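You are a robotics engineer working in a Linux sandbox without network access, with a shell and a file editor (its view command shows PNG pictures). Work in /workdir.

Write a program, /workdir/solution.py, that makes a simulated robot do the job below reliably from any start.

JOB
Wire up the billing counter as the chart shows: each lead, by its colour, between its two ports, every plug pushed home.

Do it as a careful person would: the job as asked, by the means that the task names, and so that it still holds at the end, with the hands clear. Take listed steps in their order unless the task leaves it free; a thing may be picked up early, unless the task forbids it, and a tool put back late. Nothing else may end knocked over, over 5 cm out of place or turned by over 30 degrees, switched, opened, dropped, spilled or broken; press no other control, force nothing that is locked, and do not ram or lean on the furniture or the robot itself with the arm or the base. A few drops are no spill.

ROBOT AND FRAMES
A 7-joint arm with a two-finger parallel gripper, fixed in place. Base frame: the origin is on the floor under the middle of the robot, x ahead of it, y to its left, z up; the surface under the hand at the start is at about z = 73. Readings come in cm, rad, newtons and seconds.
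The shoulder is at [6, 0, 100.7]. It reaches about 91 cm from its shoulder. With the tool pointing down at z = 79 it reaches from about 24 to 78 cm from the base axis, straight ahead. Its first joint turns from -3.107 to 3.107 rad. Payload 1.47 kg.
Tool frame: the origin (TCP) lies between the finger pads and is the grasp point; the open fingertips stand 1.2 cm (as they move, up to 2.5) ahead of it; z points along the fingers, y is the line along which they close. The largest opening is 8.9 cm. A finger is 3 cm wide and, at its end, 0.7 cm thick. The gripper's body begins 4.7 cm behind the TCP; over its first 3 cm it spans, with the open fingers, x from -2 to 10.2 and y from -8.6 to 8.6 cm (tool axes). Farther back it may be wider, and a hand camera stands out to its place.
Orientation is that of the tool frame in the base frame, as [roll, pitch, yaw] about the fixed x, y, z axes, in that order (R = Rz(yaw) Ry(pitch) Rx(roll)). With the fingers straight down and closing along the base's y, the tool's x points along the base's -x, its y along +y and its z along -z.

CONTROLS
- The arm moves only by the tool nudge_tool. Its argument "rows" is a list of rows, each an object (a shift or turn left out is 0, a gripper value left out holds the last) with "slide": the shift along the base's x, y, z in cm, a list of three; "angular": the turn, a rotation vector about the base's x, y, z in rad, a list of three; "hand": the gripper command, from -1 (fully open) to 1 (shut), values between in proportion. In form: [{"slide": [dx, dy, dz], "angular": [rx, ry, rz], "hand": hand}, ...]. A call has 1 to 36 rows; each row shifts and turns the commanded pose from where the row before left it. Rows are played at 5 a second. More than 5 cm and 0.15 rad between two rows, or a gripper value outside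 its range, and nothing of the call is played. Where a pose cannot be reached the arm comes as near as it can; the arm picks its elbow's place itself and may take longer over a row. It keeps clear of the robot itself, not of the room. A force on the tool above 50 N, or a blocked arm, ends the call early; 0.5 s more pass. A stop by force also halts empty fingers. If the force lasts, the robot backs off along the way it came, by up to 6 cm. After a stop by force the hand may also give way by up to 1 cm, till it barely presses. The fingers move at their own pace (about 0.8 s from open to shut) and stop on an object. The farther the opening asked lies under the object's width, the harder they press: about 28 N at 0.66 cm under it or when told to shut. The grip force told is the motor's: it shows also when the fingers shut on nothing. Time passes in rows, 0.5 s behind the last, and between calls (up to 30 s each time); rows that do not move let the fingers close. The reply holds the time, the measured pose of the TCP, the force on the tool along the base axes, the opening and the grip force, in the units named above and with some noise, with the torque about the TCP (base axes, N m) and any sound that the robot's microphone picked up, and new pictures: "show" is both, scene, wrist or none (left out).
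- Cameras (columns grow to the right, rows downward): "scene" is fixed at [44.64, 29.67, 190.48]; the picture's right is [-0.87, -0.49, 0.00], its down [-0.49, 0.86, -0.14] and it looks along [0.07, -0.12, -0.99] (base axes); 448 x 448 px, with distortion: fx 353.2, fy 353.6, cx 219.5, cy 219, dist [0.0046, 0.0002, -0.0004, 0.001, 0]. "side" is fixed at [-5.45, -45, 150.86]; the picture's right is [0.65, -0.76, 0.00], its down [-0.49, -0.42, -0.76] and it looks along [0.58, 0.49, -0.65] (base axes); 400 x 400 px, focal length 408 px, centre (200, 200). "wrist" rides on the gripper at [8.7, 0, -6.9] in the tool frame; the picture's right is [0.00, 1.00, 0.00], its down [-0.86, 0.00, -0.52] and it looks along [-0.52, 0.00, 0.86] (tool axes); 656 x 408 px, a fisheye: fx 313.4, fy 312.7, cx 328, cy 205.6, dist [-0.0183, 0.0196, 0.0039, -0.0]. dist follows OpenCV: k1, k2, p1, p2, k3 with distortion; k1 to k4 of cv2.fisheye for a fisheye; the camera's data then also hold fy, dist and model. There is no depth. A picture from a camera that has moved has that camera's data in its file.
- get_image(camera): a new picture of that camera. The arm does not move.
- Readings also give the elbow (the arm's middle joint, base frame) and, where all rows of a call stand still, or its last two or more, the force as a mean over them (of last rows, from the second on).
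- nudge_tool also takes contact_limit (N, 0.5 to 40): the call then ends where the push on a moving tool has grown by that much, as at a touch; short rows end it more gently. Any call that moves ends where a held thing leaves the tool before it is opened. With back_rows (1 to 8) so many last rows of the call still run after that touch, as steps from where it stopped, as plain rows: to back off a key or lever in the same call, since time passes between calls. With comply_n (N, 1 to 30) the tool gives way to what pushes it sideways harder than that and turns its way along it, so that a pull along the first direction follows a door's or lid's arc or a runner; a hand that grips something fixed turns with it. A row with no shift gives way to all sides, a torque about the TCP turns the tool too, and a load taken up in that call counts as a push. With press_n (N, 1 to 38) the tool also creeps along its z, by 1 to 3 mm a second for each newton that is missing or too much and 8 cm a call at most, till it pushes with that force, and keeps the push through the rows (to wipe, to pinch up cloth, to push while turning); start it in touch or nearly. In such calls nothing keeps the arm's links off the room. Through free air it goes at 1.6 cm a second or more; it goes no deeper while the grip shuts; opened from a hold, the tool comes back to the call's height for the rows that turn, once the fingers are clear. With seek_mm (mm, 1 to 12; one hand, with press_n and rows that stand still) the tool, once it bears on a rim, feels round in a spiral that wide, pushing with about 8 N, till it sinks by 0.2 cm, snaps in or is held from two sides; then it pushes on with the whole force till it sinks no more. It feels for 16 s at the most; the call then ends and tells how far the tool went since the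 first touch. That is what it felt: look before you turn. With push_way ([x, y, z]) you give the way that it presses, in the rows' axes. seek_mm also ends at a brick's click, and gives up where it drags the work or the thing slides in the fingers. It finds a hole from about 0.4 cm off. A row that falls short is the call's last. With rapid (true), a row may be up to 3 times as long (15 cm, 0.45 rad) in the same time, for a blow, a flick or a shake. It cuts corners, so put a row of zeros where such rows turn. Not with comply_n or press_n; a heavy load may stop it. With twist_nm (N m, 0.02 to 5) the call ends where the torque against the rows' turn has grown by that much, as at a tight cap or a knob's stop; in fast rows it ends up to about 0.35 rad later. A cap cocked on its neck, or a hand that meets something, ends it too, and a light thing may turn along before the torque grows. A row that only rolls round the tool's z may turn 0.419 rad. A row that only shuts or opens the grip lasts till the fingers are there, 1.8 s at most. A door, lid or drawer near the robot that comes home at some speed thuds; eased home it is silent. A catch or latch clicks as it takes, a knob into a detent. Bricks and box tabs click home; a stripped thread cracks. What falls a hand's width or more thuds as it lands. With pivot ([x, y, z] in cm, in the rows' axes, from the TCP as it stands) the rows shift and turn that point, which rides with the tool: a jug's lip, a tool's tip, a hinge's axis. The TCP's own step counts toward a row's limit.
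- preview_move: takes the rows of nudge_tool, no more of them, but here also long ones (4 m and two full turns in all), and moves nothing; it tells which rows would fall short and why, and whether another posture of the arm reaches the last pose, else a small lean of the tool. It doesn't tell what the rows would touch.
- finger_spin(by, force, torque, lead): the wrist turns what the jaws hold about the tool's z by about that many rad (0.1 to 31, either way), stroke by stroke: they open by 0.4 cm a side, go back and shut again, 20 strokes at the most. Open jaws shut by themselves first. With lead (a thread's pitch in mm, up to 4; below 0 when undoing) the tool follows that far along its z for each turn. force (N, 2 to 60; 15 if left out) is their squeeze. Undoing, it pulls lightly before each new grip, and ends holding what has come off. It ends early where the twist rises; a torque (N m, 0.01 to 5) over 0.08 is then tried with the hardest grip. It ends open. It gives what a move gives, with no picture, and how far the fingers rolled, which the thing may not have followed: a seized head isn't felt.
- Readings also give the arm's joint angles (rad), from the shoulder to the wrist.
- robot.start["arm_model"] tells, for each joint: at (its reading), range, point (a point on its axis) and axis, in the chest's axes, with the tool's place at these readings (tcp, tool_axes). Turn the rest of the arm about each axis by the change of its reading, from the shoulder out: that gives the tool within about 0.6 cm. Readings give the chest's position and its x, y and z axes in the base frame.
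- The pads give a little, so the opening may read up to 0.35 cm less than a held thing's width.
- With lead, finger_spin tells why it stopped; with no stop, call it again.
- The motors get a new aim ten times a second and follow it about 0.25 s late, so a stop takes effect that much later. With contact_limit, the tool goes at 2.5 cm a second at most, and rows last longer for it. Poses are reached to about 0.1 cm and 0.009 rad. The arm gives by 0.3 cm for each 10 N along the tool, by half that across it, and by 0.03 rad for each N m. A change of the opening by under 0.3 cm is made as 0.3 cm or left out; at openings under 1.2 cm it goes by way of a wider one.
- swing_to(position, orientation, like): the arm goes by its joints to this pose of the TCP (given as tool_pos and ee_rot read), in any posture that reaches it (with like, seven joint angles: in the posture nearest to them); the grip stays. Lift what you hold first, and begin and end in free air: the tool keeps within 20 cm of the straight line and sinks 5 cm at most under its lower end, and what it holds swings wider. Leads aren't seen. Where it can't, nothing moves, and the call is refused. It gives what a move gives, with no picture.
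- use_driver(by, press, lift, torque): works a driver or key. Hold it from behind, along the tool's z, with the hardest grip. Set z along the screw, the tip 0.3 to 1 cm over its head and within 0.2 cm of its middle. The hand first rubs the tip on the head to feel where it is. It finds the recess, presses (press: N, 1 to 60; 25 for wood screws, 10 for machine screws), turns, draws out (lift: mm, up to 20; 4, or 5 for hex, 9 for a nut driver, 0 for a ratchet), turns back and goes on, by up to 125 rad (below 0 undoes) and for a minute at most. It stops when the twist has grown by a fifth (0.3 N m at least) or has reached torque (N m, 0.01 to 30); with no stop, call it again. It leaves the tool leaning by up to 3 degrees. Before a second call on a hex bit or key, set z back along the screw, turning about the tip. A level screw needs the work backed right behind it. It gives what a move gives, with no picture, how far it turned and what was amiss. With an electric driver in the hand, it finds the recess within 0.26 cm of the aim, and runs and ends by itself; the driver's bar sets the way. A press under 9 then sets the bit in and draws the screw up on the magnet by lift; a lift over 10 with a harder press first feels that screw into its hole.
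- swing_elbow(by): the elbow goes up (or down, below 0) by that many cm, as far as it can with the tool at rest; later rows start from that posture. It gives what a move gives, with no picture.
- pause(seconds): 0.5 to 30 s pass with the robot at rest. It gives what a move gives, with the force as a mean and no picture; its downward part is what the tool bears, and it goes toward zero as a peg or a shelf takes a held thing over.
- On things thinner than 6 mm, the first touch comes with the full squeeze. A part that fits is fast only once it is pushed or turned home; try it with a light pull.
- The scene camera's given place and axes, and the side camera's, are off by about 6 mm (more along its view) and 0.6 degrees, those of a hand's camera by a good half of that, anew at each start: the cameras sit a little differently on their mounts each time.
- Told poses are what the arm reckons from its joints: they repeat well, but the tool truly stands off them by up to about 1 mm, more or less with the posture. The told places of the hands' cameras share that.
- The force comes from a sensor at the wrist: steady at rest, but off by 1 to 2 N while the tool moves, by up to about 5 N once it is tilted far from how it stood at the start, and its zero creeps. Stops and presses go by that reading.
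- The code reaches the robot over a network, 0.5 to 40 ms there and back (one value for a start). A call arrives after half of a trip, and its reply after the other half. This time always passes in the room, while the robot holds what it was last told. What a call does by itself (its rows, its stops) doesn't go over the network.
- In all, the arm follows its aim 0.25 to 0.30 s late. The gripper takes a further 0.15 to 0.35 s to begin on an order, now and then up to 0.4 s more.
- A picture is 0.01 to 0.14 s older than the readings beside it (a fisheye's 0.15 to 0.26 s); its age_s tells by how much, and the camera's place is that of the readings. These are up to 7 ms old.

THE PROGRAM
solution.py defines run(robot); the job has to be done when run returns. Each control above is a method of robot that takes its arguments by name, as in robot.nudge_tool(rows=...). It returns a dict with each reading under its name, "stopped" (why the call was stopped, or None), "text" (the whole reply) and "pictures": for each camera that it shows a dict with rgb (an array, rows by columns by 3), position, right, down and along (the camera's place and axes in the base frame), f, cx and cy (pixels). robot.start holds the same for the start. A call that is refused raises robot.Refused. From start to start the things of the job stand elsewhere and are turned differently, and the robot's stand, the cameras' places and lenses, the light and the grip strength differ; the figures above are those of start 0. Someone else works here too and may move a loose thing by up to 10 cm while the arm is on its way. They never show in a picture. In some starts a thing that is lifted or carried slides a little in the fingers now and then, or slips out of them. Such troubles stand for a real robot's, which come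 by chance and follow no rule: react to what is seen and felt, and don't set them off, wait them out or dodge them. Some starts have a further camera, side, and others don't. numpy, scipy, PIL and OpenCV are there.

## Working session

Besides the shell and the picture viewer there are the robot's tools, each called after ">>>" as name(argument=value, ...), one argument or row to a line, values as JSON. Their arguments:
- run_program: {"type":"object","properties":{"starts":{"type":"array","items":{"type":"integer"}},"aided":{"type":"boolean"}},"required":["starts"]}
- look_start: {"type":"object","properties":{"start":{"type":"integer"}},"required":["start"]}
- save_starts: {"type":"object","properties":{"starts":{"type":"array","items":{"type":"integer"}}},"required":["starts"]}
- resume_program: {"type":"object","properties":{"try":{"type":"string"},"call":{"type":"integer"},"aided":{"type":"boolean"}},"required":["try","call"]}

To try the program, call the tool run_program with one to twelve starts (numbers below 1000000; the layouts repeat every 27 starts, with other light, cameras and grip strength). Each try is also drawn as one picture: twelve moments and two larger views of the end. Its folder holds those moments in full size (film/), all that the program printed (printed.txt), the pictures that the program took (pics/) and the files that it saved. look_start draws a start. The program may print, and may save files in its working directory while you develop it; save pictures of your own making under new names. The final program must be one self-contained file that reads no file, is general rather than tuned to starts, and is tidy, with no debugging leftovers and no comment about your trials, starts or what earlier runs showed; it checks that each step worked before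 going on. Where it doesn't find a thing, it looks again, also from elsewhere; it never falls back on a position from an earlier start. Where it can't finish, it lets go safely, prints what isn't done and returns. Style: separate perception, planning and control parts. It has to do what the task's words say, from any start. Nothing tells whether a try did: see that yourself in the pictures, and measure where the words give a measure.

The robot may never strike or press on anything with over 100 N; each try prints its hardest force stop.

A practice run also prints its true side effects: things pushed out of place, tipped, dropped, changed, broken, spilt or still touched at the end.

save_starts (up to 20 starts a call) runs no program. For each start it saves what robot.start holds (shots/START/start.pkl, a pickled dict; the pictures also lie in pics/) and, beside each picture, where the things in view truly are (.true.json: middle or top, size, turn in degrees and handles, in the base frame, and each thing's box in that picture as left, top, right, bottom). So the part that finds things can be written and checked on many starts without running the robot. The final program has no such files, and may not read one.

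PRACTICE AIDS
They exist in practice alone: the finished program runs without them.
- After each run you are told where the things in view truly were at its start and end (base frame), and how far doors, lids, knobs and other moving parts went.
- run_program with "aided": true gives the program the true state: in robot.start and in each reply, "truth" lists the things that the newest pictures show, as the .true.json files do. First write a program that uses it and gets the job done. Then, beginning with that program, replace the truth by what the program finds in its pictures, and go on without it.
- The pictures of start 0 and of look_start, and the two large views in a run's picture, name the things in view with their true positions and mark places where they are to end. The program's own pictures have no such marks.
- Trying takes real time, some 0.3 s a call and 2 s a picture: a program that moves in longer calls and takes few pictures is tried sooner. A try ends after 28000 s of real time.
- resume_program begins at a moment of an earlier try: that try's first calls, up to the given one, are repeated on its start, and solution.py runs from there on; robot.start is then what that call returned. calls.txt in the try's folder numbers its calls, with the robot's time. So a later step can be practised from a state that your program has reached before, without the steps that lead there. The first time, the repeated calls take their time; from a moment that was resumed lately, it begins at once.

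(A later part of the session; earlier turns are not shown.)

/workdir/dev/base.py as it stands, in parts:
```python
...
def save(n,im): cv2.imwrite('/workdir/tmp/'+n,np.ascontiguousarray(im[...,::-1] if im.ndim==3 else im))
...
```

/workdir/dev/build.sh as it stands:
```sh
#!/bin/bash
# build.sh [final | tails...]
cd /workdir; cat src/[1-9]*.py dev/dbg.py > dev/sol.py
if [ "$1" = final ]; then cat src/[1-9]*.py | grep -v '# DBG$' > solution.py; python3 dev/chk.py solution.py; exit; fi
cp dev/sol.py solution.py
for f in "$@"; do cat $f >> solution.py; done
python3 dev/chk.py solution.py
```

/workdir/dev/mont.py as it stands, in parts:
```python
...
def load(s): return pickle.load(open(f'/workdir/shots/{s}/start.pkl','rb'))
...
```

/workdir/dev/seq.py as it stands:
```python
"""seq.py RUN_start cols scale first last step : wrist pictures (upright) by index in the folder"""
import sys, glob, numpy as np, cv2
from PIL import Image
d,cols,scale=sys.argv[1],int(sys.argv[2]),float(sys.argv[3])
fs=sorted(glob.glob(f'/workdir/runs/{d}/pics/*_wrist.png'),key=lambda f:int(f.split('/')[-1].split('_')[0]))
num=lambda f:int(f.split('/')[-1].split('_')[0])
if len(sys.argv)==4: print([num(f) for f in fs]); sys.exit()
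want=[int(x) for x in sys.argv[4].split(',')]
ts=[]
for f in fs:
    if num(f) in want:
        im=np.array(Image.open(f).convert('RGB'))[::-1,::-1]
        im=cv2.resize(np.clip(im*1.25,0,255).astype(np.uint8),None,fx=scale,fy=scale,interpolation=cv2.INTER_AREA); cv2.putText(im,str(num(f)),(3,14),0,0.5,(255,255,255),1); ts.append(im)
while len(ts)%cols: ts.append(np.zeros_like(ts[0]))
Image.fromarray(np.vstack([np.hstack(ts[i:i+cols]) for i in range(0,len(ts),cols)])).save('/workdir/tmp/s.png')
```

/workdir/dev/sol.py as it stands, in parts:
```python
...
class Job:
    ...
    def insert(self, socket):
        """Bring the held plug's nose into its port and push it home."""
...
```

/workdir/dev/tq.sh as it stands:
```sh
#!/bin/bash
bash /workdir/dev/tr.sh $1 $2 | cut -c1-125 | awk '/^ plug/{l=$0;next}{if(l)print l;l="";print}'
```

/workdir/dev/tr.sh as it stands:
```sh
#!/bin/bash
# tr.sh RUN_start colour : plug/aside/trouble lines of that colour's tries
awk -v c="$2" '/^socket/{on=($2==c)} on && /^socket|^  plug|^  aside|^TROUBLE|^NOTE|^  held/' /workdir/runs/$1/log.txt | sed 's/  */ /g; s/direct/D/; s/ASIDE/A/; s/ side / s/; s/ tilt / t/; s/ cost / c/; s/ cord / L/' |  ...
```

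```bash
cd /workdir; bash dev/tq.sh 048_start78 yellow | head -40; grep -c pop runs/048_start78/log.txt; python3 dev/seq.py 048_start78 3 0.7
```

```text
socket yellow 1 try 1 788.9
 plug [-2.81 40.23] 1.25 0.83 L36 -> 24 A c15.7 at -11.5 w0.4 o1.6 s-1 t0.20 k 2
 aside to [-11. 31.5] 0.82 c24.3 turn -0.41 DRAG
NOTE pull [3. 1. 0.]
TROUBLE the lead caught on something
socket yellow 1 try 2 845.7
 plug [-2.72 39.98] 1.1 0.93 L36 -> 24 A c18.9 at -12.5 w0.4 o1.6 s-1 t0.00 DETOUR-12.5 SIDE0.0 k 5
 aside to [-8. 25.5] 1.22 c23.7 turn 0.14 DRAG
socket yellow 1 try 3 920.8
NOTE hooked [-0. 0. -0.]
 plug [-4.14 27.85] 1.09 0.9 L24 -> 24 A c13.1 at -4.5 w0.4 o1.6 s-1 t0.20 k 7
 aside to [-9. 22.5] 0.83 c3.3 turn -0.24 DRAG
socket yellow 1 try 4 974.5
 plug [-4.55 27.18] 1.04 0.89 L24 -> 24 D c5.2 at -1.1 w1.7 o3.3 s-1 t0.52 k 10
 held [-0.02 0.01] drop 0.10 pitch 0.03 fit 0.70 port [0.03 0.02] 0.79 k 11
0
[341, 344, 349, 365, 369, 373, 393, 398, 411, 416, 420, 428, 440]
```

```bash
cd /workdir; bash dev/build.sh final; awk 'length>120' solution.py | wc -l; grep -nE "dbg|keep\(|keep_state|pickle|open\(|truth|DBG" solution.py; python3 -c "import ast;ast.parse(open('solution.py').read())"; python3 -m pyflakes solution.py 2>/dev/null; wc -l solution.py; cp solution.py dev/final_049.py; rm -rf dev/src_049; cp -r src dev/src_049
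```

```text
0
2196 solution.py
```

>>> run_program(
  starts=[99,100,101,102,103,104,105,106,107,108,109,110],
)

```text
start 99: the program ran to its end; ended at 1231 s after 460 calls; force stops 0; side effects: none; picture: runs/049_start99/film.png
truly, at the start (base frame, cm): yellow lead middle [-6.7, 60.8, 73.3]; yellow plug middle [5.3, 68.5, 73.7], turned -72.0 degrees; yellow plug middle [7.5, 61.6, 73.7], turned -72.0 degrees; blue lead middle [9.2, 55.5, 73.3]; blue plug middle [19.8, 64.7, 73.6], turned -64.0 degrees; blue plug middle [23.0, 58.3, 73.6], turned -64.0 degrees; purple lead middle [19.7, 42.2, 73.3]; purple plug middle [25.9, 54.8, 73.6], turned -41.0 degrees; purple plug middle [31.4, 50.1, 73.6], turned -41.0 degrees; green lead middle [31.2, 26.1, 73.3]; green plug middle [39.4, 37.8, 73.7], turned -50.0 degrees; green plug middle [44.1, 32.3, 73.7], turned -50.0 degrees; red lead middle [49.7, 15.0, 73.4]; red plug middle [49.9, 29.5, 73.7], turned -13.0 degrees; red plug middle [56.4, 26.7, 73.7], turned -16.0 degrees; orange lead middle [55.3, 7.9, 73.4]
truly, at the end (base frame, cm): yellow lead middle [22.3, 53.0, 76.8]; yellow plug middle [21.7, 70.4, 76.9], turned -44.0 degrees; yellow plug middle [38.8, 53.3, 83.4], turned -45.0 degrees; blue lead middle [18.1, 58.9, 76.7]; blue plug middle [14.5, 77.3, 76.9], turned -44.0 degrees; blue plug middle [35.7, 56.1, 83.4], turned -46.0 degrees; purple lead middle [26.9, 47.4, 76.7]; purple plug middle [28.6, 63.2, 77.0], turned -45.0 degrees; purple plug middle [41.7, 50.2, 83.3], turned -45.0 degrees; green lead middle [44.5, 28.5, 74.8]; green plug middle [51.9, 40.2, 77.0], turned -45.0 degrees; green plug middle [57.7, 34.4, 77.0], turned -46.0 degrees; red lead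 middle [53.2, 27.8, 77.6]; red plug middle [47.6, 44.2, 83.3], turned 135.0 degrees; red plug middle [70.3, 21.6, 76.9], turned 134.0 degrees; orange lead middle [44.4, 30.9, 76.9]
All plugs are home.

start 100: the program ran to its end; ended at 1596 s after 639 calls; force stops 0; side effects: none; picture: runs/049_start100/film.png
truly, at the start (base frame, cm): yellow lead middle [28.3, 38.6, 73.3]; yellow plug middle [40.1, 46.6, 73.7], turned -70.0 degrees; yellow plug middle [42.6, 39.9, 73.7], turned -70.0 degrees; blue lead middle [24.5, 24.6, 73.3]; blue plug middle [38.6, 24.9, 73.6], turned -104.0 degrees; blue plug middle [36.9, 17.9, 73.6], turned -104.0 degrees; purple lead middle [36.5, 7.8, 73.4]; purple plug middle [49.3, 13.3, 73.6], turned -79.0 degrees; purple plug middle [50.6, 6.4, 73.6], turned -88.0 degrees; green lead middle [31.6, 0.8, 73.4]; green plug middle [44.9, -0.5, 73.7], turned -113.0 degrees; green plug middle [44.3, -7.2, 73.7], turned -112.0 degrees; red lead middle [31.1, -21.7, 73.4]; red plug middle [44.2, -17.0, 73.7], turned -85.0 degrees; red plug middle [45.2, -24.2, 73.7], turned -86.0 degrees; orange lead middle [40.8, -21.5, 73.3]
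truly, at the end (base frame, cm): yellow lead middle [43.6, 21.6, 76.2]; yellow plug middle [55.1, 34.5, 77.0], turned -88.0 degrees; yellow plug middle [55.1, 10.2, 83.4], turned -90.0 degrees; blue lead middle [49.1, 27.7, 78.0]; blue plug middle [54.8, 44.4, 76.9], turned -86.0 degrees; blue plug middle [54.9, 14.5, 83.3], turned -94.0 degrees; purple lead middle [42.9, 12.1, 75.6]; purple plug middle [54.4, 23.8, 76.2], turned -74.0 degrees; purple plug middle [54.9, 6.0, 83.4], turned -91.0 degrees; green lead middle [41.6, -12.6, 74.8]; green plug middle [55.1, -8.2, 77.0], turned -90.0 degrees; green plug middle [55.1, -16.5, 77.0], turned -91.0 degrees; red lead middle [45.2, -17.8, 76.7]; red plug middle [55.0, -2.4, 83.4], turned -90.0 degrees; red plug middle [54.9, -34.5, 77.0], turned -90.0 degrees; orange lead middle [43.1, -9.9, 77.0]
Setback: the plug sits badly between the fingers.
While putting a plug down, the lead caught on something.
Setback: the fingers did not close on the plug as planned.
Setback: the fingers did not close on the plug as planned.
Setback: the fingers did not close on the plug as planned.
Setback: the fingers did not close on the plug as planned.
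Setback: the fingers did not close on the plug as planned.
Setback: the fingers did not close on the plug as planned.
Setback: the fingers came down on something.
Setback: the fingers did not close on the plug as planned.
Setback: the fingers did not close on the plug as planned.
Setback: the fingers did not close on the plug as planned.
Setback: the fingers did not close on the plug as planned.
Setback: the fingers did not close on the plug as planned.
Setback: the fingers did not close on the plug as planned.
Setback: the fingers did not close on the plug as planned.
Setback: the fingers did not close on the plug as planned.
Setback: the fingers did not close on the plug as planned.
Setback: the fingers did not close on the plug as planned.
Setback: the fingers did not close on the plug as planned.
Setback: the fingers did not close on the plug as planned.
Plugs that were not seen to be home: left purple

start 101: the program ran to its end; ended at 1232 s after 461 calls; force stops 0; side effects: none; picture: runs/049_start101/film.png
truly, at the start (base frame, cm): yellow lead middle [-6.2, 57.9, 73.3]; yellow plug middle [3.9, 68.0, 73.7], turned -60.0 degrees; yellow plug middle [7.6, 61.8, 73.7], turned -59.0 degrees; blue lead middle [8.4, 46.1, 73.3]; blue plug middle [17.5, 56.9, 73.6], turned -55.0 degrees; blue plug middle [21.6, 51.1, 73.6], turned -55.0 degrees; purple lead middle [25.4, 34.9, 73.3]; purple plug middle [28.4, 48.7, 73.6], turned -27.0 degrees; purple plug middle [34.8, 45.4, 73.6], turned -27.0 degrees; green lead middle [33.7, 26.9, 73.3]; green plug middle [41.3, 39.0, 73.7], turned -47.0 degrees; green plug middle [46.2, 33.7, 73.7], turned -47.0 degrees; red lead middle [42.0, 11.9, 73.3]; red plug middle [46.7, 25.1, 73.7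], turned -34.0 degrees; red plug middle [52.7, 21.1, 73.7], turned -34.0 degrees; orange lead middle [56.4, 13.7, 73.3]
truly, at the end (base frame, cm): yellow lead middle [22.3, 52.9, 76.8]; yellow plug middle [21.7, 70.4, 77.0], turned -45.0 degrees; yellow plug middle [38.8, 53.3, 83.4], turned -45.0 degrees; blue lead middle [18.4, 58.7, 76.5]; blue plug middle [14.5, 77.3, 77.0], turned -43.0 degrees; blue plug middle [35.7, 56.1, 83.4], turned -45.0 degrees; purple lead middle [26.4, 47.9, 76.9]; purple plug middle [28.6, 63.2, 77.0], turned -45.0 degrees; purple plug middle [41.7, 50.2, 83.4], turned -45.0 degrees; green lead middle [45.1, 27.8, 75.2]; green plug middle [51.9, 40.2, 77.0], turned -45.0 degrees; green plug middle [57.7, 34.4, 77.0], turned -45.0 degrees; red lead middle [51.0, 27.2, 76.9]; red plug middle [47.6, 44.2, 83.3], turned -46.0 degrees; red plug middle [70.3, 21.6, 77.0], turned -47.0 degrees; orange lead middle [46.6, 30.1, 76.8]
All plugs are home.

start 102: the program ran to its end; ended at 1308 s after 498 calls; force stops 0; side effects: none; picture: runs/049_start102/film.png
truly, at the start (base frame, cm): yellow lead middle [38.1, 50.1, 73.3]; yellow plug middle [51.3, 55.6, 73.7], turned -82.0 degrees; yellow plug middle [52.3, 48.4, 73.7], turned -82.0 degrees; blue lead middle [33.0, 38.7, 73.3]; blue plug middle [46.3, 43.2, 73.6], turned -86.0 degrees; blue plug middle [46.8, 36.0, 73.6], turned -86.0 degrees; purple lead middle [33.1, 26.0, 73.3]; purple plug middle [46.4, 21.2, 73.6], turned -125.0 degrees; purple plug middle [42.3, 15.3, 73.6], turned -125.0 degrees; green lead middle [32.5, 2.6, 73.3]; green plug middle [45.5, 8.4, 73.7], turned -81.0 degrees; green plug middle [46.7, 1.3, 73.7], turned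 -81.0 degrees; red lead middle [31.8, -16.2, 73.3]; red plug middle [42.0, -6.5, 73.7], turned -62.0 degrees; red plug middle [45.5, -12.9, 73.7], turned -61.0 degrees; orange lead middle [30.5, -29.5, 73.3]
truly, at the end (base frame, cm): yellow lead middle [43.5, 33.3, 76.7]; yellow plug middle [55.1, 44.6, 77.0], turned -91.0 degrees; yellow plug middle [55.1, 20.3, 83.4], turned -91.0 degrees; blue lead middle [44.7, 38.1, 76.9]; blue plug middle [54.9, 54.5, 77.0], turned -88.0 degrees; blue plug middle [54.9, 24.4, 83.4], turned -90.0 degrees; purple lead middle [42.5, 24.4, 76.8]; purple plug middle [54.9, 34.5, 76.9], turned -89.0 degrees; purple plug middle [54.9, 16.0, 83.4], turned -90.0 degrees; green lead middle [41.6, -2.9, 75.1]; green plug middle [55.1, 1.8, 77.0], turned -89.0 degrees; green plug middle [55.1, -6.5, 77.0], turned -90.0 degrees; red lead middle [45.4, -7.4, 76.3]; red plug middle [54.9, 7.8, 83.4], turned -94.0 degrees; red plug middle [55.0, -24.4, 77.0], turned -91.0 degrees; orange lead middle [43.3, 1.0, 76.6]
All plugs are home.

start 103: the program ran to its end; ended at 1436 s after 531 calls; force stops 0; side effects: none; picture: runs/049_start103/film.png
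truly, at the start (base frame, cm): yellow lead middle [33.0, 39.1, 73.3]; yellow plug middle [47.0, 36.3, 73.7], turned -116.0 degrees; yellow plug middle [43.9, 29.8, 73.7], turned -116.0 degrees; blue lead middle [37.1, 23.0, 73.3]; blue plug middle [51.2, 22.5, 73.6], turned -107.0 degrees; blue plug middle [49.1, 15.6, 73.6], turned -107.0 degrees; purple lead middle [35.7, 2.4, 73.3]; purple plug middle [48.3, 9.0, 73.6], turned -75.0 degrees; purple plug middle [49.6, 2.0, 73.6], turned -78.0 degrees; green lead middle [39.5, -8.3, 73.3]; green plug middle [53.5, -3.4, 73.7], turned -77.0 degrees; green plug middle [52.9, -10.3, 73.7], turned -90.0 degrees; red lead middle [39.3, -30.3, 73.3]; red plug middle [50.6, -23.8, 73.7], turned -63.0 degrees; red plug middle [54.0, -30.2, 73.7], turned -62.0 degrees; orange lead middle [32.8, -40.6, 73.3]
truly, at the end (base frame, cm): yellow lead middle [48.3, 17.4, 76.7]; yellow plug middle [60.1, 29.5, 77.0], turned -89.0 degrees; yellow plug middle [60.1, 5.3, 83.4], turned -91.0 degrees; blue lead middle [51.3, 22.5, 79.8]; blue plug middle [59.8, 39.4, 77.0], turned -86.0 degrees; blue plug middle [59.9, 9.4, 83.4], turned 90.0 degrees; purple lead middle [47.6, 9.1, 76.7]; purple plug middle [59.9, 19.5, 77.0], turned -89.0 degrees; purple plug middle [59.9, 1.1, 83.3], turned -92.0 degrees; green lead middle [46.7, -17.7, 74.6]; green plug middle [60.1, -13.2, 77.0], turned -90.0 degrees; green plug middle [60.1, -21.5, 77.0], turned -90.0 degrees; red lead middle [50.1, -22.2, 76.9]; red plug middle [60.0, -7.4, 83.4], turned -90.0 degrees; red plug middle [60.0, -39.5, 76.9], turned -91.0 degrees; orange lead middle [48.2, -14.7, 76.9]
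Setback: the lead caught on something.
Setback: the plug slipped out of the fingers.
Setback: the fingers did not close on the plug as planned.
All plugs are home.

start 104: the program ran to its end; ended at 1034 s after 377 calls; force stops 0; side effects: none; picture: runs/049_start104/film.png
truly, at the start (base frame, cm): yellow lead middle [33.8, 46.6, 73.3]; yellow plug middle [46.8, 52.5, 73.7], turned -80.0 degrees; yellow plug middle [48.0, 45.4, 73.7], turned -80.0 degrees; blue lead middle [44.5, 39.7, 73.3]; blue plug middle [58.7, 42.6, 73.6], turned -99.0 degrees; blue plug middle [57.6, 35.5, 73.6], turned -99.0 degrees; purple lead middle [43.3, 20.3, 73.3]; purple plug middle [57.0, 23.5, 73.6], turned -91.0 degrees; purple plug middle [56.8, 16.3, 73.6], turned -91.0 degrees; green lead middle [38.8, 9.7, 73.3]; green plug middle [53.0, 8.4, 73.7], turned -110.0 degrees; green plug middle [50.6, 1.7, 73.7], turned -110.0 degrees; red lead middle [39.0, -17.3, 73.3]; red plug middle [50.1, -8.7, 73.7], turned -68.0 degrees; red plug middle [52.9, -15.4, 73.7], turned -67.0 degrees; orange lead middle [30.2, -26.0, 73.3]
truly, at the end (base frame, cm): yellow lead middle [48.3, 26.6, 76.8]; yellow plug middle [60.1, 39.5, 77.0], turned -90.0 degrees; yellow plug middle [60.1, 15.2, 83.4], turned -90.0 degrees; blue lead middle [49.5, 33.5, 76.6]; blue plug middle [59.9, 49.5, 77.0], turned -89.0 degrees; blue plug middle [59.9, 19.5, 83.3], turned -90.0 degrees; purple lead middle [47.6, 19.4, 76.7]; purple plug middle [59.9, 29.5, 77.0], turned -89.0 degrees; purple plug middle [59.9, 11.0, 83.4], turned -90.0 degrees; green lead middle [46.6, -7.8, 74.9]; green plug middle [60.1, -3.2, 77.0], turned -90.0 degrees; green plug middle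 [60.1, -11.5, 77.0], turned -90.0 degrees; red lead middle [50.5, -12.3, 76.2]; red plug middle [59.9, 2.7, 83.4], turned -94.0 degrees; red plug middle [59.9, -29.4, 76.9], turned -91.0 degrees; orange lead middle [48.1, -4.8, 77.1]
All plugs are home.

start 105: the program ran to its end; ended at 1295 s after 471 calls; force stops 0; side effects: none; picture: runs/049_start105/film.png
truly, at the start (base frame, cm): yellow lead middle [50.1, 26.2, 73.4]; yellow plug middle [59.8, 36.6, 73.7], turned -57.0 degrees; yellow plug middle [63.8, 30.6, 73.7], turned -57.0 degrees; blue lead middle [45.5, 19.4, 73.4]; blue plug middle [59.4, 21.5, 73.7], turned -97.0 degrees; blue plug middle [58.6, 14.3, 73.6], turned -96.0 degrees; purple lead middle [44.1, -1.1, 73.3]; purple plug middle [56.0, 6.6, 73.6], turned -72.0 degrees; purple plug middle [58.2, -0.3, 73.6], turned -72.0 degrees; green lead middle [46.7, -14.7, 73.4]; green plug middle [58.1, -7.0, 73.7], turned -64.0 degrees; green plug middle [61.3, -13.5, 73.7], turned -64.0 degrees; red lead middle [31.8, -16.9, 73.1]; red plug middle [45.8, -15.2, 73.7], turned -98.0 degrees; red plug middle [44.8, -22.3, 73.7], turned -98.0 degrees; orange lead middle [48.9, -32.1, 73.3]
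truly, at the end (base frame, cm): yellow lead middle [53.3, 11.7, 76.7]; yellow plug middle [65.1, 24.5, 77.0], turned -89.0 degrees; yellow plug middle [65.1, 0.2, 83.4], turned -91.0 degrees; blue lead middle [55.1, 17.5, 76.3]; blue plug middle [64.9, 34.5, 76.9], turned -89.0 degrees; blue plug middle [64.9, 4.4, 83.4], turned -90.0 degrees; purple lead middle [52.6, 4.5, 76.7]; purple plug middle [64.9, 14.5, 77.0], turned -90.0 degrees; purple plug middle [64.9, -4.0, 83.3], turned -90.0 degrees; green lead middle [51.7, -21.4, 74.6]; green plug middle [65.1, -18.2, 77.0], turned -89.0 degrees; green plug middle [65.1, -26.5, 77.0], turned -90.0 degrees; red lead middle [55.1, -27.1, 76.7]; red plug middle [65.0, -12.4, 83.3], turned -90.0 degrees; red plug middle [65.0, -44.4, 77.0], turned -91.0 degrees; orange lead middle [53.9, -21.5, 77.0]
All plugs are home.

start 106: the program ran to its end; ended at 1067 s after 424 calls; force stops 0; side effects: none; picture: runs/049_start106/film.png
truly, at the start (base frame, cm): yellow lead middle [27.2, 37.9, 73.3]; yellow plug middle [40.8, 33.4, 73.7], turned -123.0 degrees; yellow plug middle [36.9, 27.4, 73.7], turned -123.0 degrees; blue lead middle [31.0, 23.3, 73.3]; blue plug middle [44.9, 20.8, 73.6], turned -115.0 degrees; blue plug middle [41.8, 14.3, 73.6], turned -115.0 degrees; purple lead middle [34.0, 11.0, 73.3]; purple plug middle [48.8, 10.5, 73.6], turned -125.0 degrees; purple plug middle [44.6, 4.6, 73.6], turned -125.0 degrees; green lead middle [30.5, -16.1, 73.3]; green plug middle [44.2, -12.1, 73.7], turned -88.0 degrees; green plug middle [44.5, -19.3, 73.7], turned -88.0 degrees; red lead middle [31.3, -26.8, 73.3]; red plug middle [45.5, -28.2, 73.7], turned -111.0 degrees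; red plug middle [42.8, -34.8, 73.7], turned -112.0 degrees; orange lead middle [34.3, -50.4, 73.3]
truly, at the end (base frame, cm): yellow lead middle [43.3, 11.7, 76.7]; yellow plug middle [55.1, 24.5, 77.0], turned -90.0 degrees; yellow plug middle [55.1, 0.2, 83.4], turned -91.0 degrees; blue lead middle [44.5, 19.0, 76.6]; blue plug middle [54.9, 34.5, 77.0], turned -90.0 degrees; blue plug middle [54.9, 4.4, 83.4], turned -91.0 degrees; purple lead middle [43.4, 1.9, 76.5]; purple plug middle [54.9, 14.5, 76.9], turned -90.0 degrees; purple plug middle [54.9, -4.0, 83.4], turned -90.0 degrees; green lead middle [41.6, -23.0, 74.9]; green plug middle [55.1, -18.2, 77.0], turned -90.0 degrees; green plug middle [55.1, -26.5, 77.0], turned -90.0 degrees; red lead middle [45.6, -27.2, 76.2]; red plug middle [54.9, -12.2, 83.4], turned -94.0 degrees; red plug middle [55.0, -44.4, 77.0], turned -91.0 degrees; orange lead middle [43.3, -19.7, 76.8]
Setback: the plug slipped out of the fingers.
All plugs are home.

start 107: the program ran to its end; ended at 1268 s after 459 calls; force stops 0; side effects: none; picture: runs/049_start107/film.png
truly, at the start (base frame, cm): yellow lead middle [34.8, 36.0, 73.4]; yellow plug middle [48.5, 40.0, 73.7], turned -89.0 degrees; yellow plug middle [48.7, 32.8, 73.7], turned -88.0 degrees; blue lead middle [42.2, 29.3, 73.3]; blue plug middle [56.2, 28.2, 73.6], turned -109.0 degrees; blue plug middle [53.8, 21.4, 73.6], turned -109.0 degrees; purple lead middle [34.8, 6.7, 73.3]; purple plug middle [48.7, 9.3, 73.6], turned -94.0 degrees; purple plug middle [48.2, 2.1, 73.6], turned -94.0 degrees; green lead middle [40.0, -10.0, 73.3]; green plug middle [54.3, -9.2, 73.7], turned -100.0 degrees; green plug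 middle [52.8, -16.2, 73.7], turned -104.0 degrees; red lead middle [38.6, -19.4, 73.3]; red plug middle [52.1, -20.8, 73.7], turned -111.0 degrees; red plug middle [50.5, -27.4, 73.7], turned -116.0 degrees; orange lead middle [40.1, -36.8, 73.3]
truly, at the end (base frame, cm): yellow lead middle [48.3, 18.1, 76.7]; yellow plug middle [60.1, 29.5, 77.0], turned -91.0 degrees; yellow plug middle [60.1, 5.2, 83.4], turned -92.0 degrees; blue lead middle [49.8, 23.0, 76.6]; blue plug middle [59.9, 39.5, 77.0], turned -89.0 degrees; blue plug middle [59.9, 9.4, 83.4], turned -90.0 degrees; purple lead middle [47.5, 9.4, 76.8]; purple plug middle [59.9, 19.5, 77.0], turned -89.0 degrees; purple plug middle [59.9, 1.0, 83.3], turned -90.0 degrees; green lead middle [48.3, -19.1, 75.8]; green plug middle [60.1, -13.2, 77.0], turned -90.0 degrees; green plug middle [60.1, -21.5, 77.0], turned -90.0 degrees; red lead middle [49.2, -23.1, 79.5]; red plug middle [60.0, -7.4, 83.4], turned -90.0 degrees; red plug middle [60.0, -39.5, 77.0], turned -91.0 degrees; orange lead middle [48.0, -15.1, 79.4]
Setback: the plug slipped out of the fingers.
All plugs are home.

start 108: the program ran to its end; ended at 1140 s after 426 calls; force stops 0; side effects: none; picture: runs/049_start108/film.png
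truly, at the start (base frame, cm): yellow lead middle [34.6, 40.2, 73.4]; yellow plug middle [46.5, 48.9, 73.7], turned -66.0 degrees; yellow plug middle [48.0, 42.4, 73.8], turned -64.0 degrees; blue lead middle [42.4, 34.3, 73.3]; blue plug middle [56.4, 34.1, 73.6], turned -101.0 degrees; blue plug middle [54.6, 27.2, 73.6], turned -106.0 degrees; purple lead middle [36.5, 10.2, 73.4]; purple plug middle [49.9, 14.7, 73.6], turned -86.0 degrees; purple plug middle [50.2, 7.5, 73.6], turned -85.0 degrees; green lead middle [42.5, 4.1, 73.3]; green plug middle [56.6, 1.9, 73.7], turned -114.0 degrees; green plug middle [53.7, -4.7, 73.7], turned -114.0 degrees; red lead middle [35.6, -16.6, 73.3]; red plug middle [46.8, -8.1, 73.7], turned -68.0 degrees; red plug middle [49.6, -14.7, 73.7], turned -68.0 degrees; orange lead middle [34.1, -26.5, 73.3]
truly, at the end (base frame, cm): yellow lead middle [48.5, 28.3, 76.6]; yellow plug middle [60.1, 39.5, 77.0], turned -91.0 degrees; yellow plug middle [60.1, 15.2, 83.4], turned -91.0 degrees; blue lead middle [49.7, 33.0, 76.7]; blue plug middle [59.9, 49.5, 77.0], turned -89.0 degrees; blue plug middle [59.9, 19.4, 83.4], turned -90.0 degrees; purple lead middle [47.6, 20.1, 76.9]; purple plug middle [59.9, 29.5, 77.0], turned -90.0 degrees; purple plug middle [59.9, 11.0, 83.4], turned -90.0 degrees; green lead middle [46.6, -6.8, 74.7]; green plug middle [60.1, -3.2, 77.0], turned -90.0 degrees; green plug middle [60.1, -11.5, 77.0], turned -91.0 degrees; red lead middle [50.1, -12.9, 76.6]; red plug middle [60.0, 2.6, 83.4], turned -90.0 degrees; red plug middle [60.0, -29.5, 76.9], turned -90.0 degrees; orange lead middle [48.3, -4.9, 76.7]
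All plugs are home.

start 109: the program ran to its end; ended at 1332 s after 460 calls; force stops 0; side effects: none; picture: runs/049_start109/film.png
truly, at the start (base frame, cm): yellow lead middle [43.4, 57.9, 73.3]; yellow plug middle [57.7, 58.4, 73.7], turned -103.0 degrees; yellow plug middle [56.1, 51.4, 73.7], turned -102.0 degrees; blue lead middle [38.5, 47.8, 73.3]; blue plug middle [51.5, 42.4, 73.6], turned -127.0 degrees; blue plug middle [47.1, 36.6, 73.6], turned -127.0 degrees; purple lead middle [38.6, 31.7, 73.3]; purple plug middle [52.0, 27.4, 73.6], turned -123.0 degrees; purple plug middle [48.1, 21.3, 73.6], turned -123.0 degrees; green lead middle [38.4, 14.4, 73.3]; green plug middle [52.6, 13.1, 73.7], turned -110.0 degrees; green plug middle [50.2, 6.3, 73.7], turned -110.0 degrees; red lead middle [38.6, -3.8, 73.3]; red plug middle [52.5, -5.8, 73.7], turned -113.0 degrees; red plug middle [49.7, -12.4, 73.7], turned -113.0 degrees; orange lead middle [43.0, -17.8, 73.3]
truly, at the end (base frame, cm): yellow lead middle [48.5, 33.2, 76.5]; yellow plug middle [60.1, 44.6, 77.0], turned -91.0 degrees; yellow plug middle [60.1, 20.3, 83.4], turned -91.0 degrees; blue lead middle [49.7, 38.1, 76.8]; blue plug middle [59.9, 54.5, 77.0], turned -89.0 degrees; blue plug middle [59.9, 24.4, 83.4], turned -90.0 degrees; purple lead middle [47.5, 24.4, 76.7]; purple plug middle [59.9, 34.5, 76.9], turned -88.0 degrees; purple plug middle [59.9, 16.0, 83.3], turned -90.0 degrees; green lead middle [46.6, -2.7, 74.8]; green plug middle [60.1, 1.8, 77.0], turned -90.0 degrees; green plug middle [60.1, -6.5, 77.0], turned -90.0 degrees; red lead middle [50.1, -7.8, 76.6]; red plug middle [60.0, 7.6, 83.4], turned -90.0 degrees;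 red plug middle [59.8, -24.4, 76.9], turned -91.0 degrees; orange lead middle [48.1, 0.1, 77.0]
All plugs are home.

start 110: the program ran to its end; ended at 1315 s after 493 calls; force stops 0; side effects: none; picture: runs/049_start110/film.png
truly, at the start (base frame, cm): yellow lead middle [40.1, 42.8, 73.3]; yellow plug middle [54.2, 44.9, 73.7], turned -96.0 degrees; yellow plug middle [53.4, 37.7, 73.7], turned -96.0 degrees; blue lead middle [42.1, 22.2, 73.3]; blue plug middle [55.4, 26.8, 73.6], turned -86.0 degrees; blue plug middle [56.0, 19.7, 73.6], turned -86.0 degrees; purple lead middle [39.1, 11.7, 73.3]; purple plug middle [53.1, 9.6, 73.6], turned -113.0 degrees; purple plug middle [50.2, 3.0, 73.6], turned -113.0 degrees; green lead middle [41.1, -6.2, 73.3]; green plug middle [54.6, -1.9, 73.7], turned -87.0 degrees; green plug middle [55.0, -9.1, 73.7], turned -87.0 degrees; red lead middle [38.7, -16.8, 73.4]; red plug middle [52.7, -12.8, 73.7], turned -91.0 degrees; red plug middle [51.8, -19.9, 73.7], turned -87.0 degrees; orange lead middle [36.3, -26.1, 73.4]
truly, at the end (base frame, cm): yellow lead middle [48.9, 21.3, 76.0]; yellow plug middle [60.1, 34.5, 77.0], turned -90.0 degrees; yellow plug middle [60.1, 10.2, 83.4], turned -90.0 degrees; blue lead middle [49.5, 28.5, 76.4]; blue plug middle [59.9, 44.5, 77.0], turned -88.0 degrees; blue plug middle [59.9, 14.4, 83.3], turned -90.0 degrees; purple lead middle [47.5, 15.2, 76.8]; purple plug middle [59.9, 24.5, 77.0], turned -90.0 degrees; purple plug middle [59.9, 6.0, 83.3], turned -90.0 degrees; green lead middle [46.6, -11.7, 74.7]; green plug middle [60.1, -8.2, 77.0], turned -90.0 degrees; green plug middle [60.1, -16.5, 77.0], turned -90.0 degrees; red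 lead middle [50.0, -17.9, 76.6]; red plug middle [59.8, -2.4, 83.3], turned -89.0 degrees; red plug middle [60.0, -34.5, 77.0], turned -91.0 degrees; orange lead middle [49.4, -13.0, 77.7]
Setback: the lead caught on something.
Setback: the lead caught on something.
Setback: the fingers came down on something.
All plugs are home.
```

```bash
cd /workdir; cmp solution.py dev/final_049.py && echo same; ls runs/049_start109 runs/049_start109/film; cat dev/orange.py; python3 dev/orange.py 049
```

```text
same
runs/049_start109:
calls.txt
film
film.png
pics
printed.txt
solution.py

runs/049_start109/film:
00_0s.png
01_43s.png
02_88s.png
03_146s.png
04_219s.png
05_311s.png
06_434s.png
07_605s.png
08_840s.png
09_995s.png
10_1165s.png
11_1332s.png
"""orange.py RUN : crops of both orange plugs from each try's last close views, and their measured stand-out"""
import sys, glob, json, re
sys.path.insert(0, '/workdir/dev')
import numpy as np, cv2
from PIL import Image
import importlib.util
spec = importlib.util.spec_from_file_location('fin', '/workdir/dev/final_036.py'); S = importlib.util.module_from_spec(spec); sys.modules['fin']=S; spec.loader.exec_module(S)
tiles=[]
for d in sorted(glob.glob(f'/workdir/runs/{sys.argv[1]}_start*'), key=lambda s:int(s.split('start')[1])):
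    files = sorted(glob.glob(d+'/pics/*_wrist.json'), key=lambda s:int(s.split('/')[-1].split('_')[0]))[-14:]
    found=[]
    for f in files:
        m=json.load(open(f)); m['rgb']=np.array(Image.open(f[:-4]+'png').convert('RGB'))
        v=S.View.of(m); c=S.Colours(v)
        b=S.blur(c.mask('orange'),4.0); y,x=np.unravel_index(b.argmax(),b.shape)
        # the look that is centred on an orange plug
        if b.max()>0.8: found.append((abs(x-328),int(f.split('/')[-1].split('_')[0]),x,y,m['rgb']))
    found=sorted(sorted(found,key=lambda t:t[0])[:2],key=lambda t:t[1])
    for _,k,x,y,rgb in found:
        p=cv2.copyMakeBorder(rgb,100,100,100,100,cv2.BORDER_CONSTANT)
        t=p[y+100-50:y+100+50,x+100-80:x+100+80][::-1,::-1].copy()
        t=np.clip(t.astype(float)*1.6,0,255).astype(np.uint8)
        t=cv2.resize(t,None,fx=1.6,fy=1.6,interpolation=cv2.INTER_CUBIC)
        cv2.putText(t,f"{d.split('start')[1]}:{k}",(3,14),0,0.5,(255,255,255),1); tiles.append(t)
while len(tiles)%6: tiles.append(np.zeros_like(tiles[0]))
Image.fromarray(np.vstack([np.hstack(tiles[i:i+6]) for i in range(0,len(tiles),6)])).save('/workdir/tmp/orange.png')
```

View /workdir/tmp/orange.png

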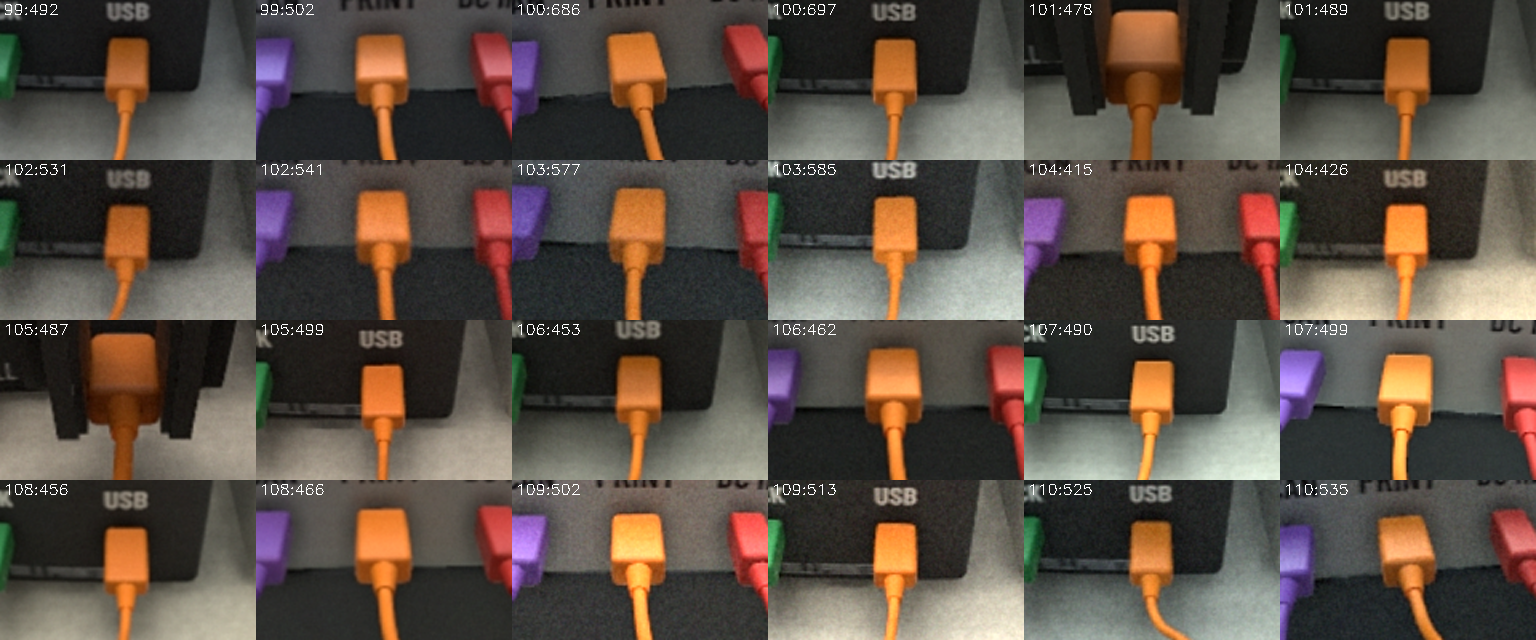

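```bash
cd /workdir; cat > tmp/last.py <<'E'
import sys,glob,json
sys.path.insert(0,'/workdir/dev')
import sol
from sol import *
from PIL import Image
rows=[]
for s in sys.argv[2:]:
    fs=sorted(glob.glob(f'/workdir/runs/{sys.argv[1]}_start{s}/pics/*_wrist.png'),key=lambda f:int(f.split('/')[-1].split('_')[0]))[-12:]
    ts=[]
    for f in fs:
        im=np.array(Image.open(f).convert('RGB'))[::-1,::-1]
        t=np.clip(im[125:305,268:388]*1.5,0,255).astype(np.uint8).copy()
        cv2.putText(t,s+':'+f.split('/')[-1].split('_')[0],(2,12),0,0.4,(255,255,255),1); ts.append(t)
    rows.append(np.hstack(ts))
Image.fromarray(np.vstack(rows)).save('/workdir/tmp/s.png')
E
python3 tmp/last.py 049 101 105 103 109 110
```

```text
(no output)
```

View /workdir/tmp/s.png

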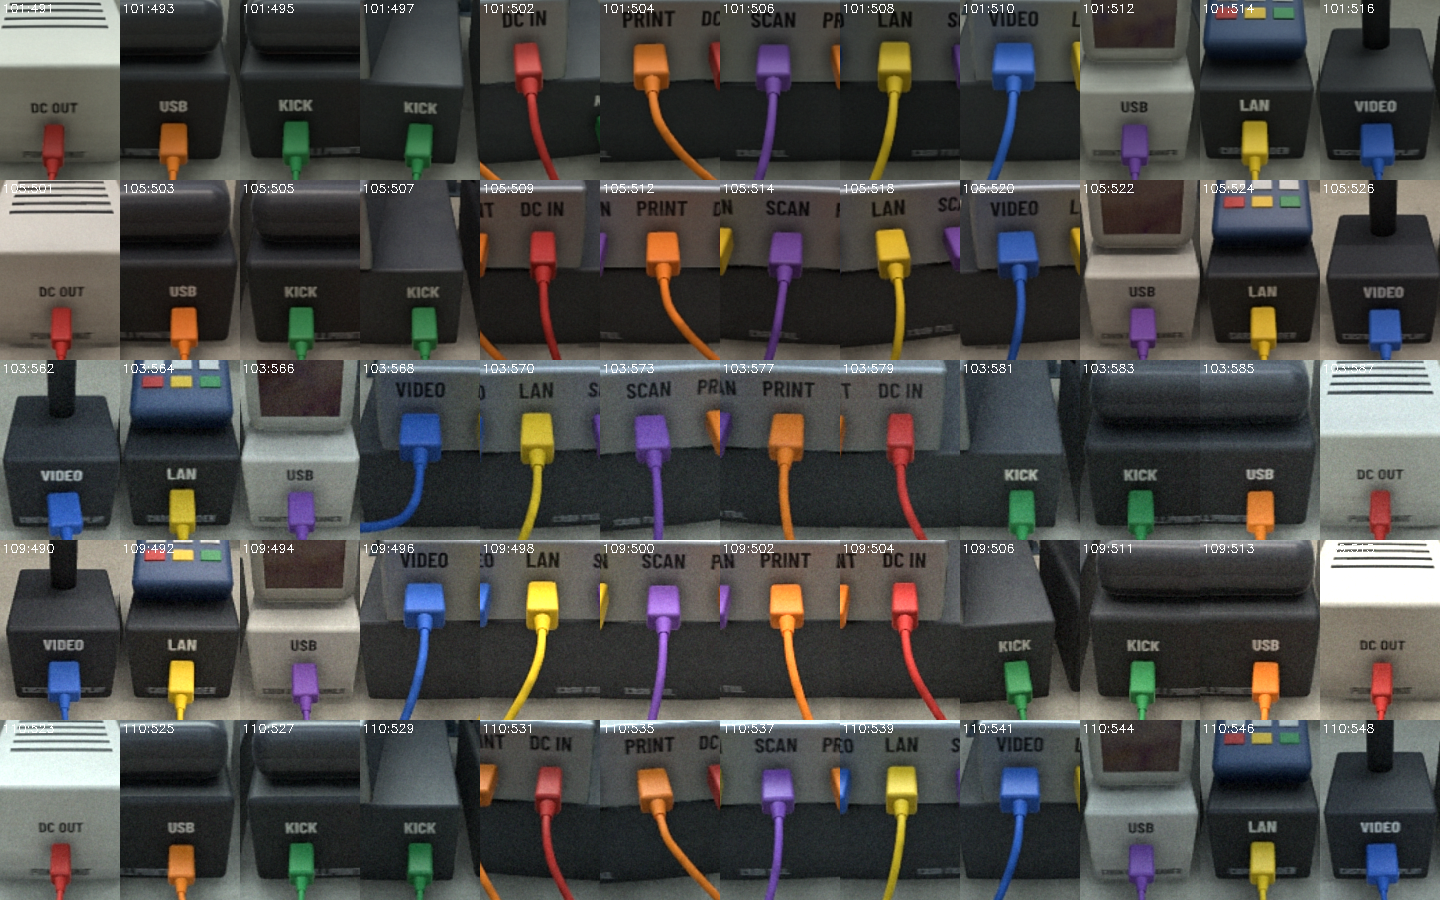

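```bash
cd /workdir; python3 - <<'E'
import glob,re,numpy as np
from collections import defaultdict
S=defaultdict(list)
for f in sorted(glob.glob('runs/04[247]_start*/log.txt')):
    L=open(f).read().split('\n'); col=None; ev=[]
    for i,l in enumerate(L):
        if l.startswith('socket'): col=l.split()[1]; ev=[]
        if l.startswith('   play') and 'press_n' in l:
            n=l.split("press_n': ")[1].split(',')[0]; k='seek' if 'seek_mm' in l else n
            o=L[i+1].split('[')[1].split()[0] if L[i+1].startswith('  out') else '?'
            ev.append(f"{k}:{o}{'*' if 'snap' in l else ''}")
        if l.startswith('  seated'):
            p=l.split()
            if col!='check' and ev:
                S[col].append(float(p[1]))
                if col=='red' and '047' in f: print(f[5:16],' '.join(ev[-5:]),'| seen',p[1])
            elif col=='check':
                S['chk '+p[3]].append(float(p[1])-float(p[4]))
for k,v in sorted(S.items()): print(k,len(v),np.percentile(v,[0,10,50,90,100]).round(2))
E
grep -n "" runs/049_start109/calls.txt | sed -n 1,3p; python3 dev/seq.py 049_start109 3 0.7
```

```text
047_start51 10.0:0.53 20.0:0.11* 1.0:? | seen 0.1
047_start51 10.0:0.36 20.0:-0.21* 1.0:? | seen 0.06
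047_start72 10.0:0.4 20.0:-0.02* 1.0:? | seen 0.0
047_start72 10.0:0.52 20.0:-0.01* 1.0:? | seen 0.02
047_start73 10.0:0.4 20.0:-0.14* 1.0:? | seen 0.04
047_start73 10.0:0.35 20.0:-0.18* 1.0:? | seen 0.04
047_start78 10.0:0.69 20.0:0.48 26.0:0.05* 1.0:? | seen 0.14
047_start78 10.0:0.3 20.0:-0.24* 1.0:? | seen 0.07
047_start87 10.0:0.39 20.0:-0.03* 1.0:? | seen 0.06
047_start87 10.0:0.57 20.0:0.* 1.0:? | seen 0.01
047_start88 10.0:0.62 20.0:0.45 26.0:0.04* 1.0:? | seen 0.12
047_start88 10.0:0.46 20.0:0.03* 1.0:? | seen 0.23
047_start92 10.0:0.42 20.0:0.01* 1.0:? | seen 0.08
047_start92 10.0:0.63 20.0:0.07* 1.0:? | seen 0.08
047_start96 10.0:0.27 20.0:-0.05* 1.0:? | seen 0.08
047_start96 10.0:0.29 20.0:0.03* 1.0:? | seen 0.0
047_start96 10.0:0.49 20.0:0.19* 1.0:? | seen 0.08
blue 47 [-0.08 -0.03  0.03  0.1   0.2 ]
chk blue 49 [-0.15 -0.07  0.    0.04  0.08]
chk green 50 [-0.11 -0.06 -0.01  0.04  0.07]
chk orange 50 [-0.1  -0.07 -0.01  0.05  0.09]
chk purple 50 [-0.11 -0.03  0.    0.06  0.13]
chk red 52 [-0.52 -0.05  0.    0.07  0.13]
chk yellow 49 [-0.18 -0.06  0.    0.04  0.07]
green 48 [-0.15 -0.04  0.    0.08  0.12]
orange 48 [-0.1  -0.02  0.05  0.14  0.17]
purple 48 [-0.06 -0.02  0.03  0.1   0.14]
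red 49 [-0.04  0.01  0.07  0.12  0.23]
yellow 47 [-0.15 -0.09  0.01  0.08  0.12]
1:1 10.7 s nudge_tool
2:2 12.1 s swing_to
3:3 14.3 s nudge_tool
[0, 4, 5, 7, 8, 9, 11, 12, 13, 19, 20, 21, 23, 24, 25, 30, 35, 37, 38, 39, 41, 42, 47, 48, 49, 51, 52, 53, 55, 56, 60, 64, 66, 69, 72, 76, 85, 98, 102, 105, 116, 126, 130, 135, 153, 155, 159, 170, 184, 187, 192, 201, 212, 216, 221, 230, 238, 241, 246, 255, 265, 269, 273, 287, 296, 300, 304, 312, 321, 324, 327, 343, 345, 348, 364, 366, 370, 378, 387, 391, 395, 411, 414, 423, 433, 436, 439, 449, 459, 462, 465, 477, 486, 490, 492, 494, 496, 498, 500, 502, 504, 506, 511, 513, 515]
```

```bash
cd /workdir; python3 - <<'E'
import glob,json
for s,y in ((109,-24.4),(110,-2.4)):
    fs=sorted(glob.glob(f'runs/049_start{s}/pics/*_wrist.json'),key=lambda f:int(f.split('/')[-1].split('_')[0]))
    for f in fs:
        m=json.load(open(f)); p=m['position']
        if abs(p[1]-y)<1.0 and p[0]>42 and p[2]<97: print(s,f.split('/')[-1][:3],[round(x,1) for x in p],{k:v for k,v in m.items() if 'time' in k or 'age' in k})
print(m.keys())
E
tail -3 runs/049_start109/calls.txt
```

```text
109 287 [44.8, -24.6, 84.0] {'age_s': 0.196}
109 515 [45.1, -24.6, 93.5] {'age_s': 0.195}
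110 085 [43.0, -2.8, 86.6] {'age_s': 0.211}
110 394 [44.8, -2.6, 90.3] {'age_s': 0.199}
dict_keys(['position', 'right', 'down', 'along', 'f', 'cx', 'cy', 'fy', 'dist', 'model', 'age_s'])
458 1323.2 s nudge_tool
459 1324.6 s nudge_tool
460 1332.2 s nudge_tool
```

```bash
cd /workdir; python3 - <<'E'
for s,pic in ((109,287),(110,394)):
    n=0
    for l in open(f'runs/049_start{s}/calls.txt'):
        n+=2 if 'swing' in l else 1
        if pic-1<=n<=pic+13: print(s,n,l.strip())
    print('total',n)
E
cat > tmp/probe.py <<'E'
def run(robot):
    r = robot.start
    print(r["time_s"], r["tool_pos"], r["ee_rot"], r["force"], r["finger_gap"], r.get("stopped"), r["text"].split("chest axes")[1].split("\n")[1:])
E
```

```text
109 286 261 784.0 s nudge_tool
109 287 262 785.4 s nudge_tool
109 288 263 789.8 s nudge_tool
109 289 264 794.2 s nudge_tool
109 290 265 796.1 s nudge_tool
109 291 266 797.4 s nudge_tool
109 292 267 799.2 s nudge_tool
109 293 268 801.4 s nudge_tool
109 294 269 803.6 s nudge_tool
109 295 270 805.8 s nudge_tool
109 296 271 807.0 s nudge_tool
109 297 272 808.5 s nudge_tool
109 298 273 810.4 s nudge_tool
109 299 274 811.8 s nudge_tool
109 300 275 819.4 s nudge_tool
total 497
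110 393 370 960.8 s nudge_tool
110 394 371 962.1 s nudge_tool
110 395 372 963.8 s nudge_tool
110 396 373 967.9 s nudge_tool
110 397 374 969.2 s nudge_tool
110 398 375 972.2 s nudge_tool
110 399 376 973.8 s nudge_tool
110 400 377 974.6 s nudge_tool
110 401 378 975.8 s nudge_tool
110 402 379 976.9 s nudge_tool
110 403 380 982.6 s nudge_tool
110 404 381 988.4 s nudge_tool
110 406 382 991.5 s swing_to
110 407 383 992.8 s nudge_tool
total 523
```

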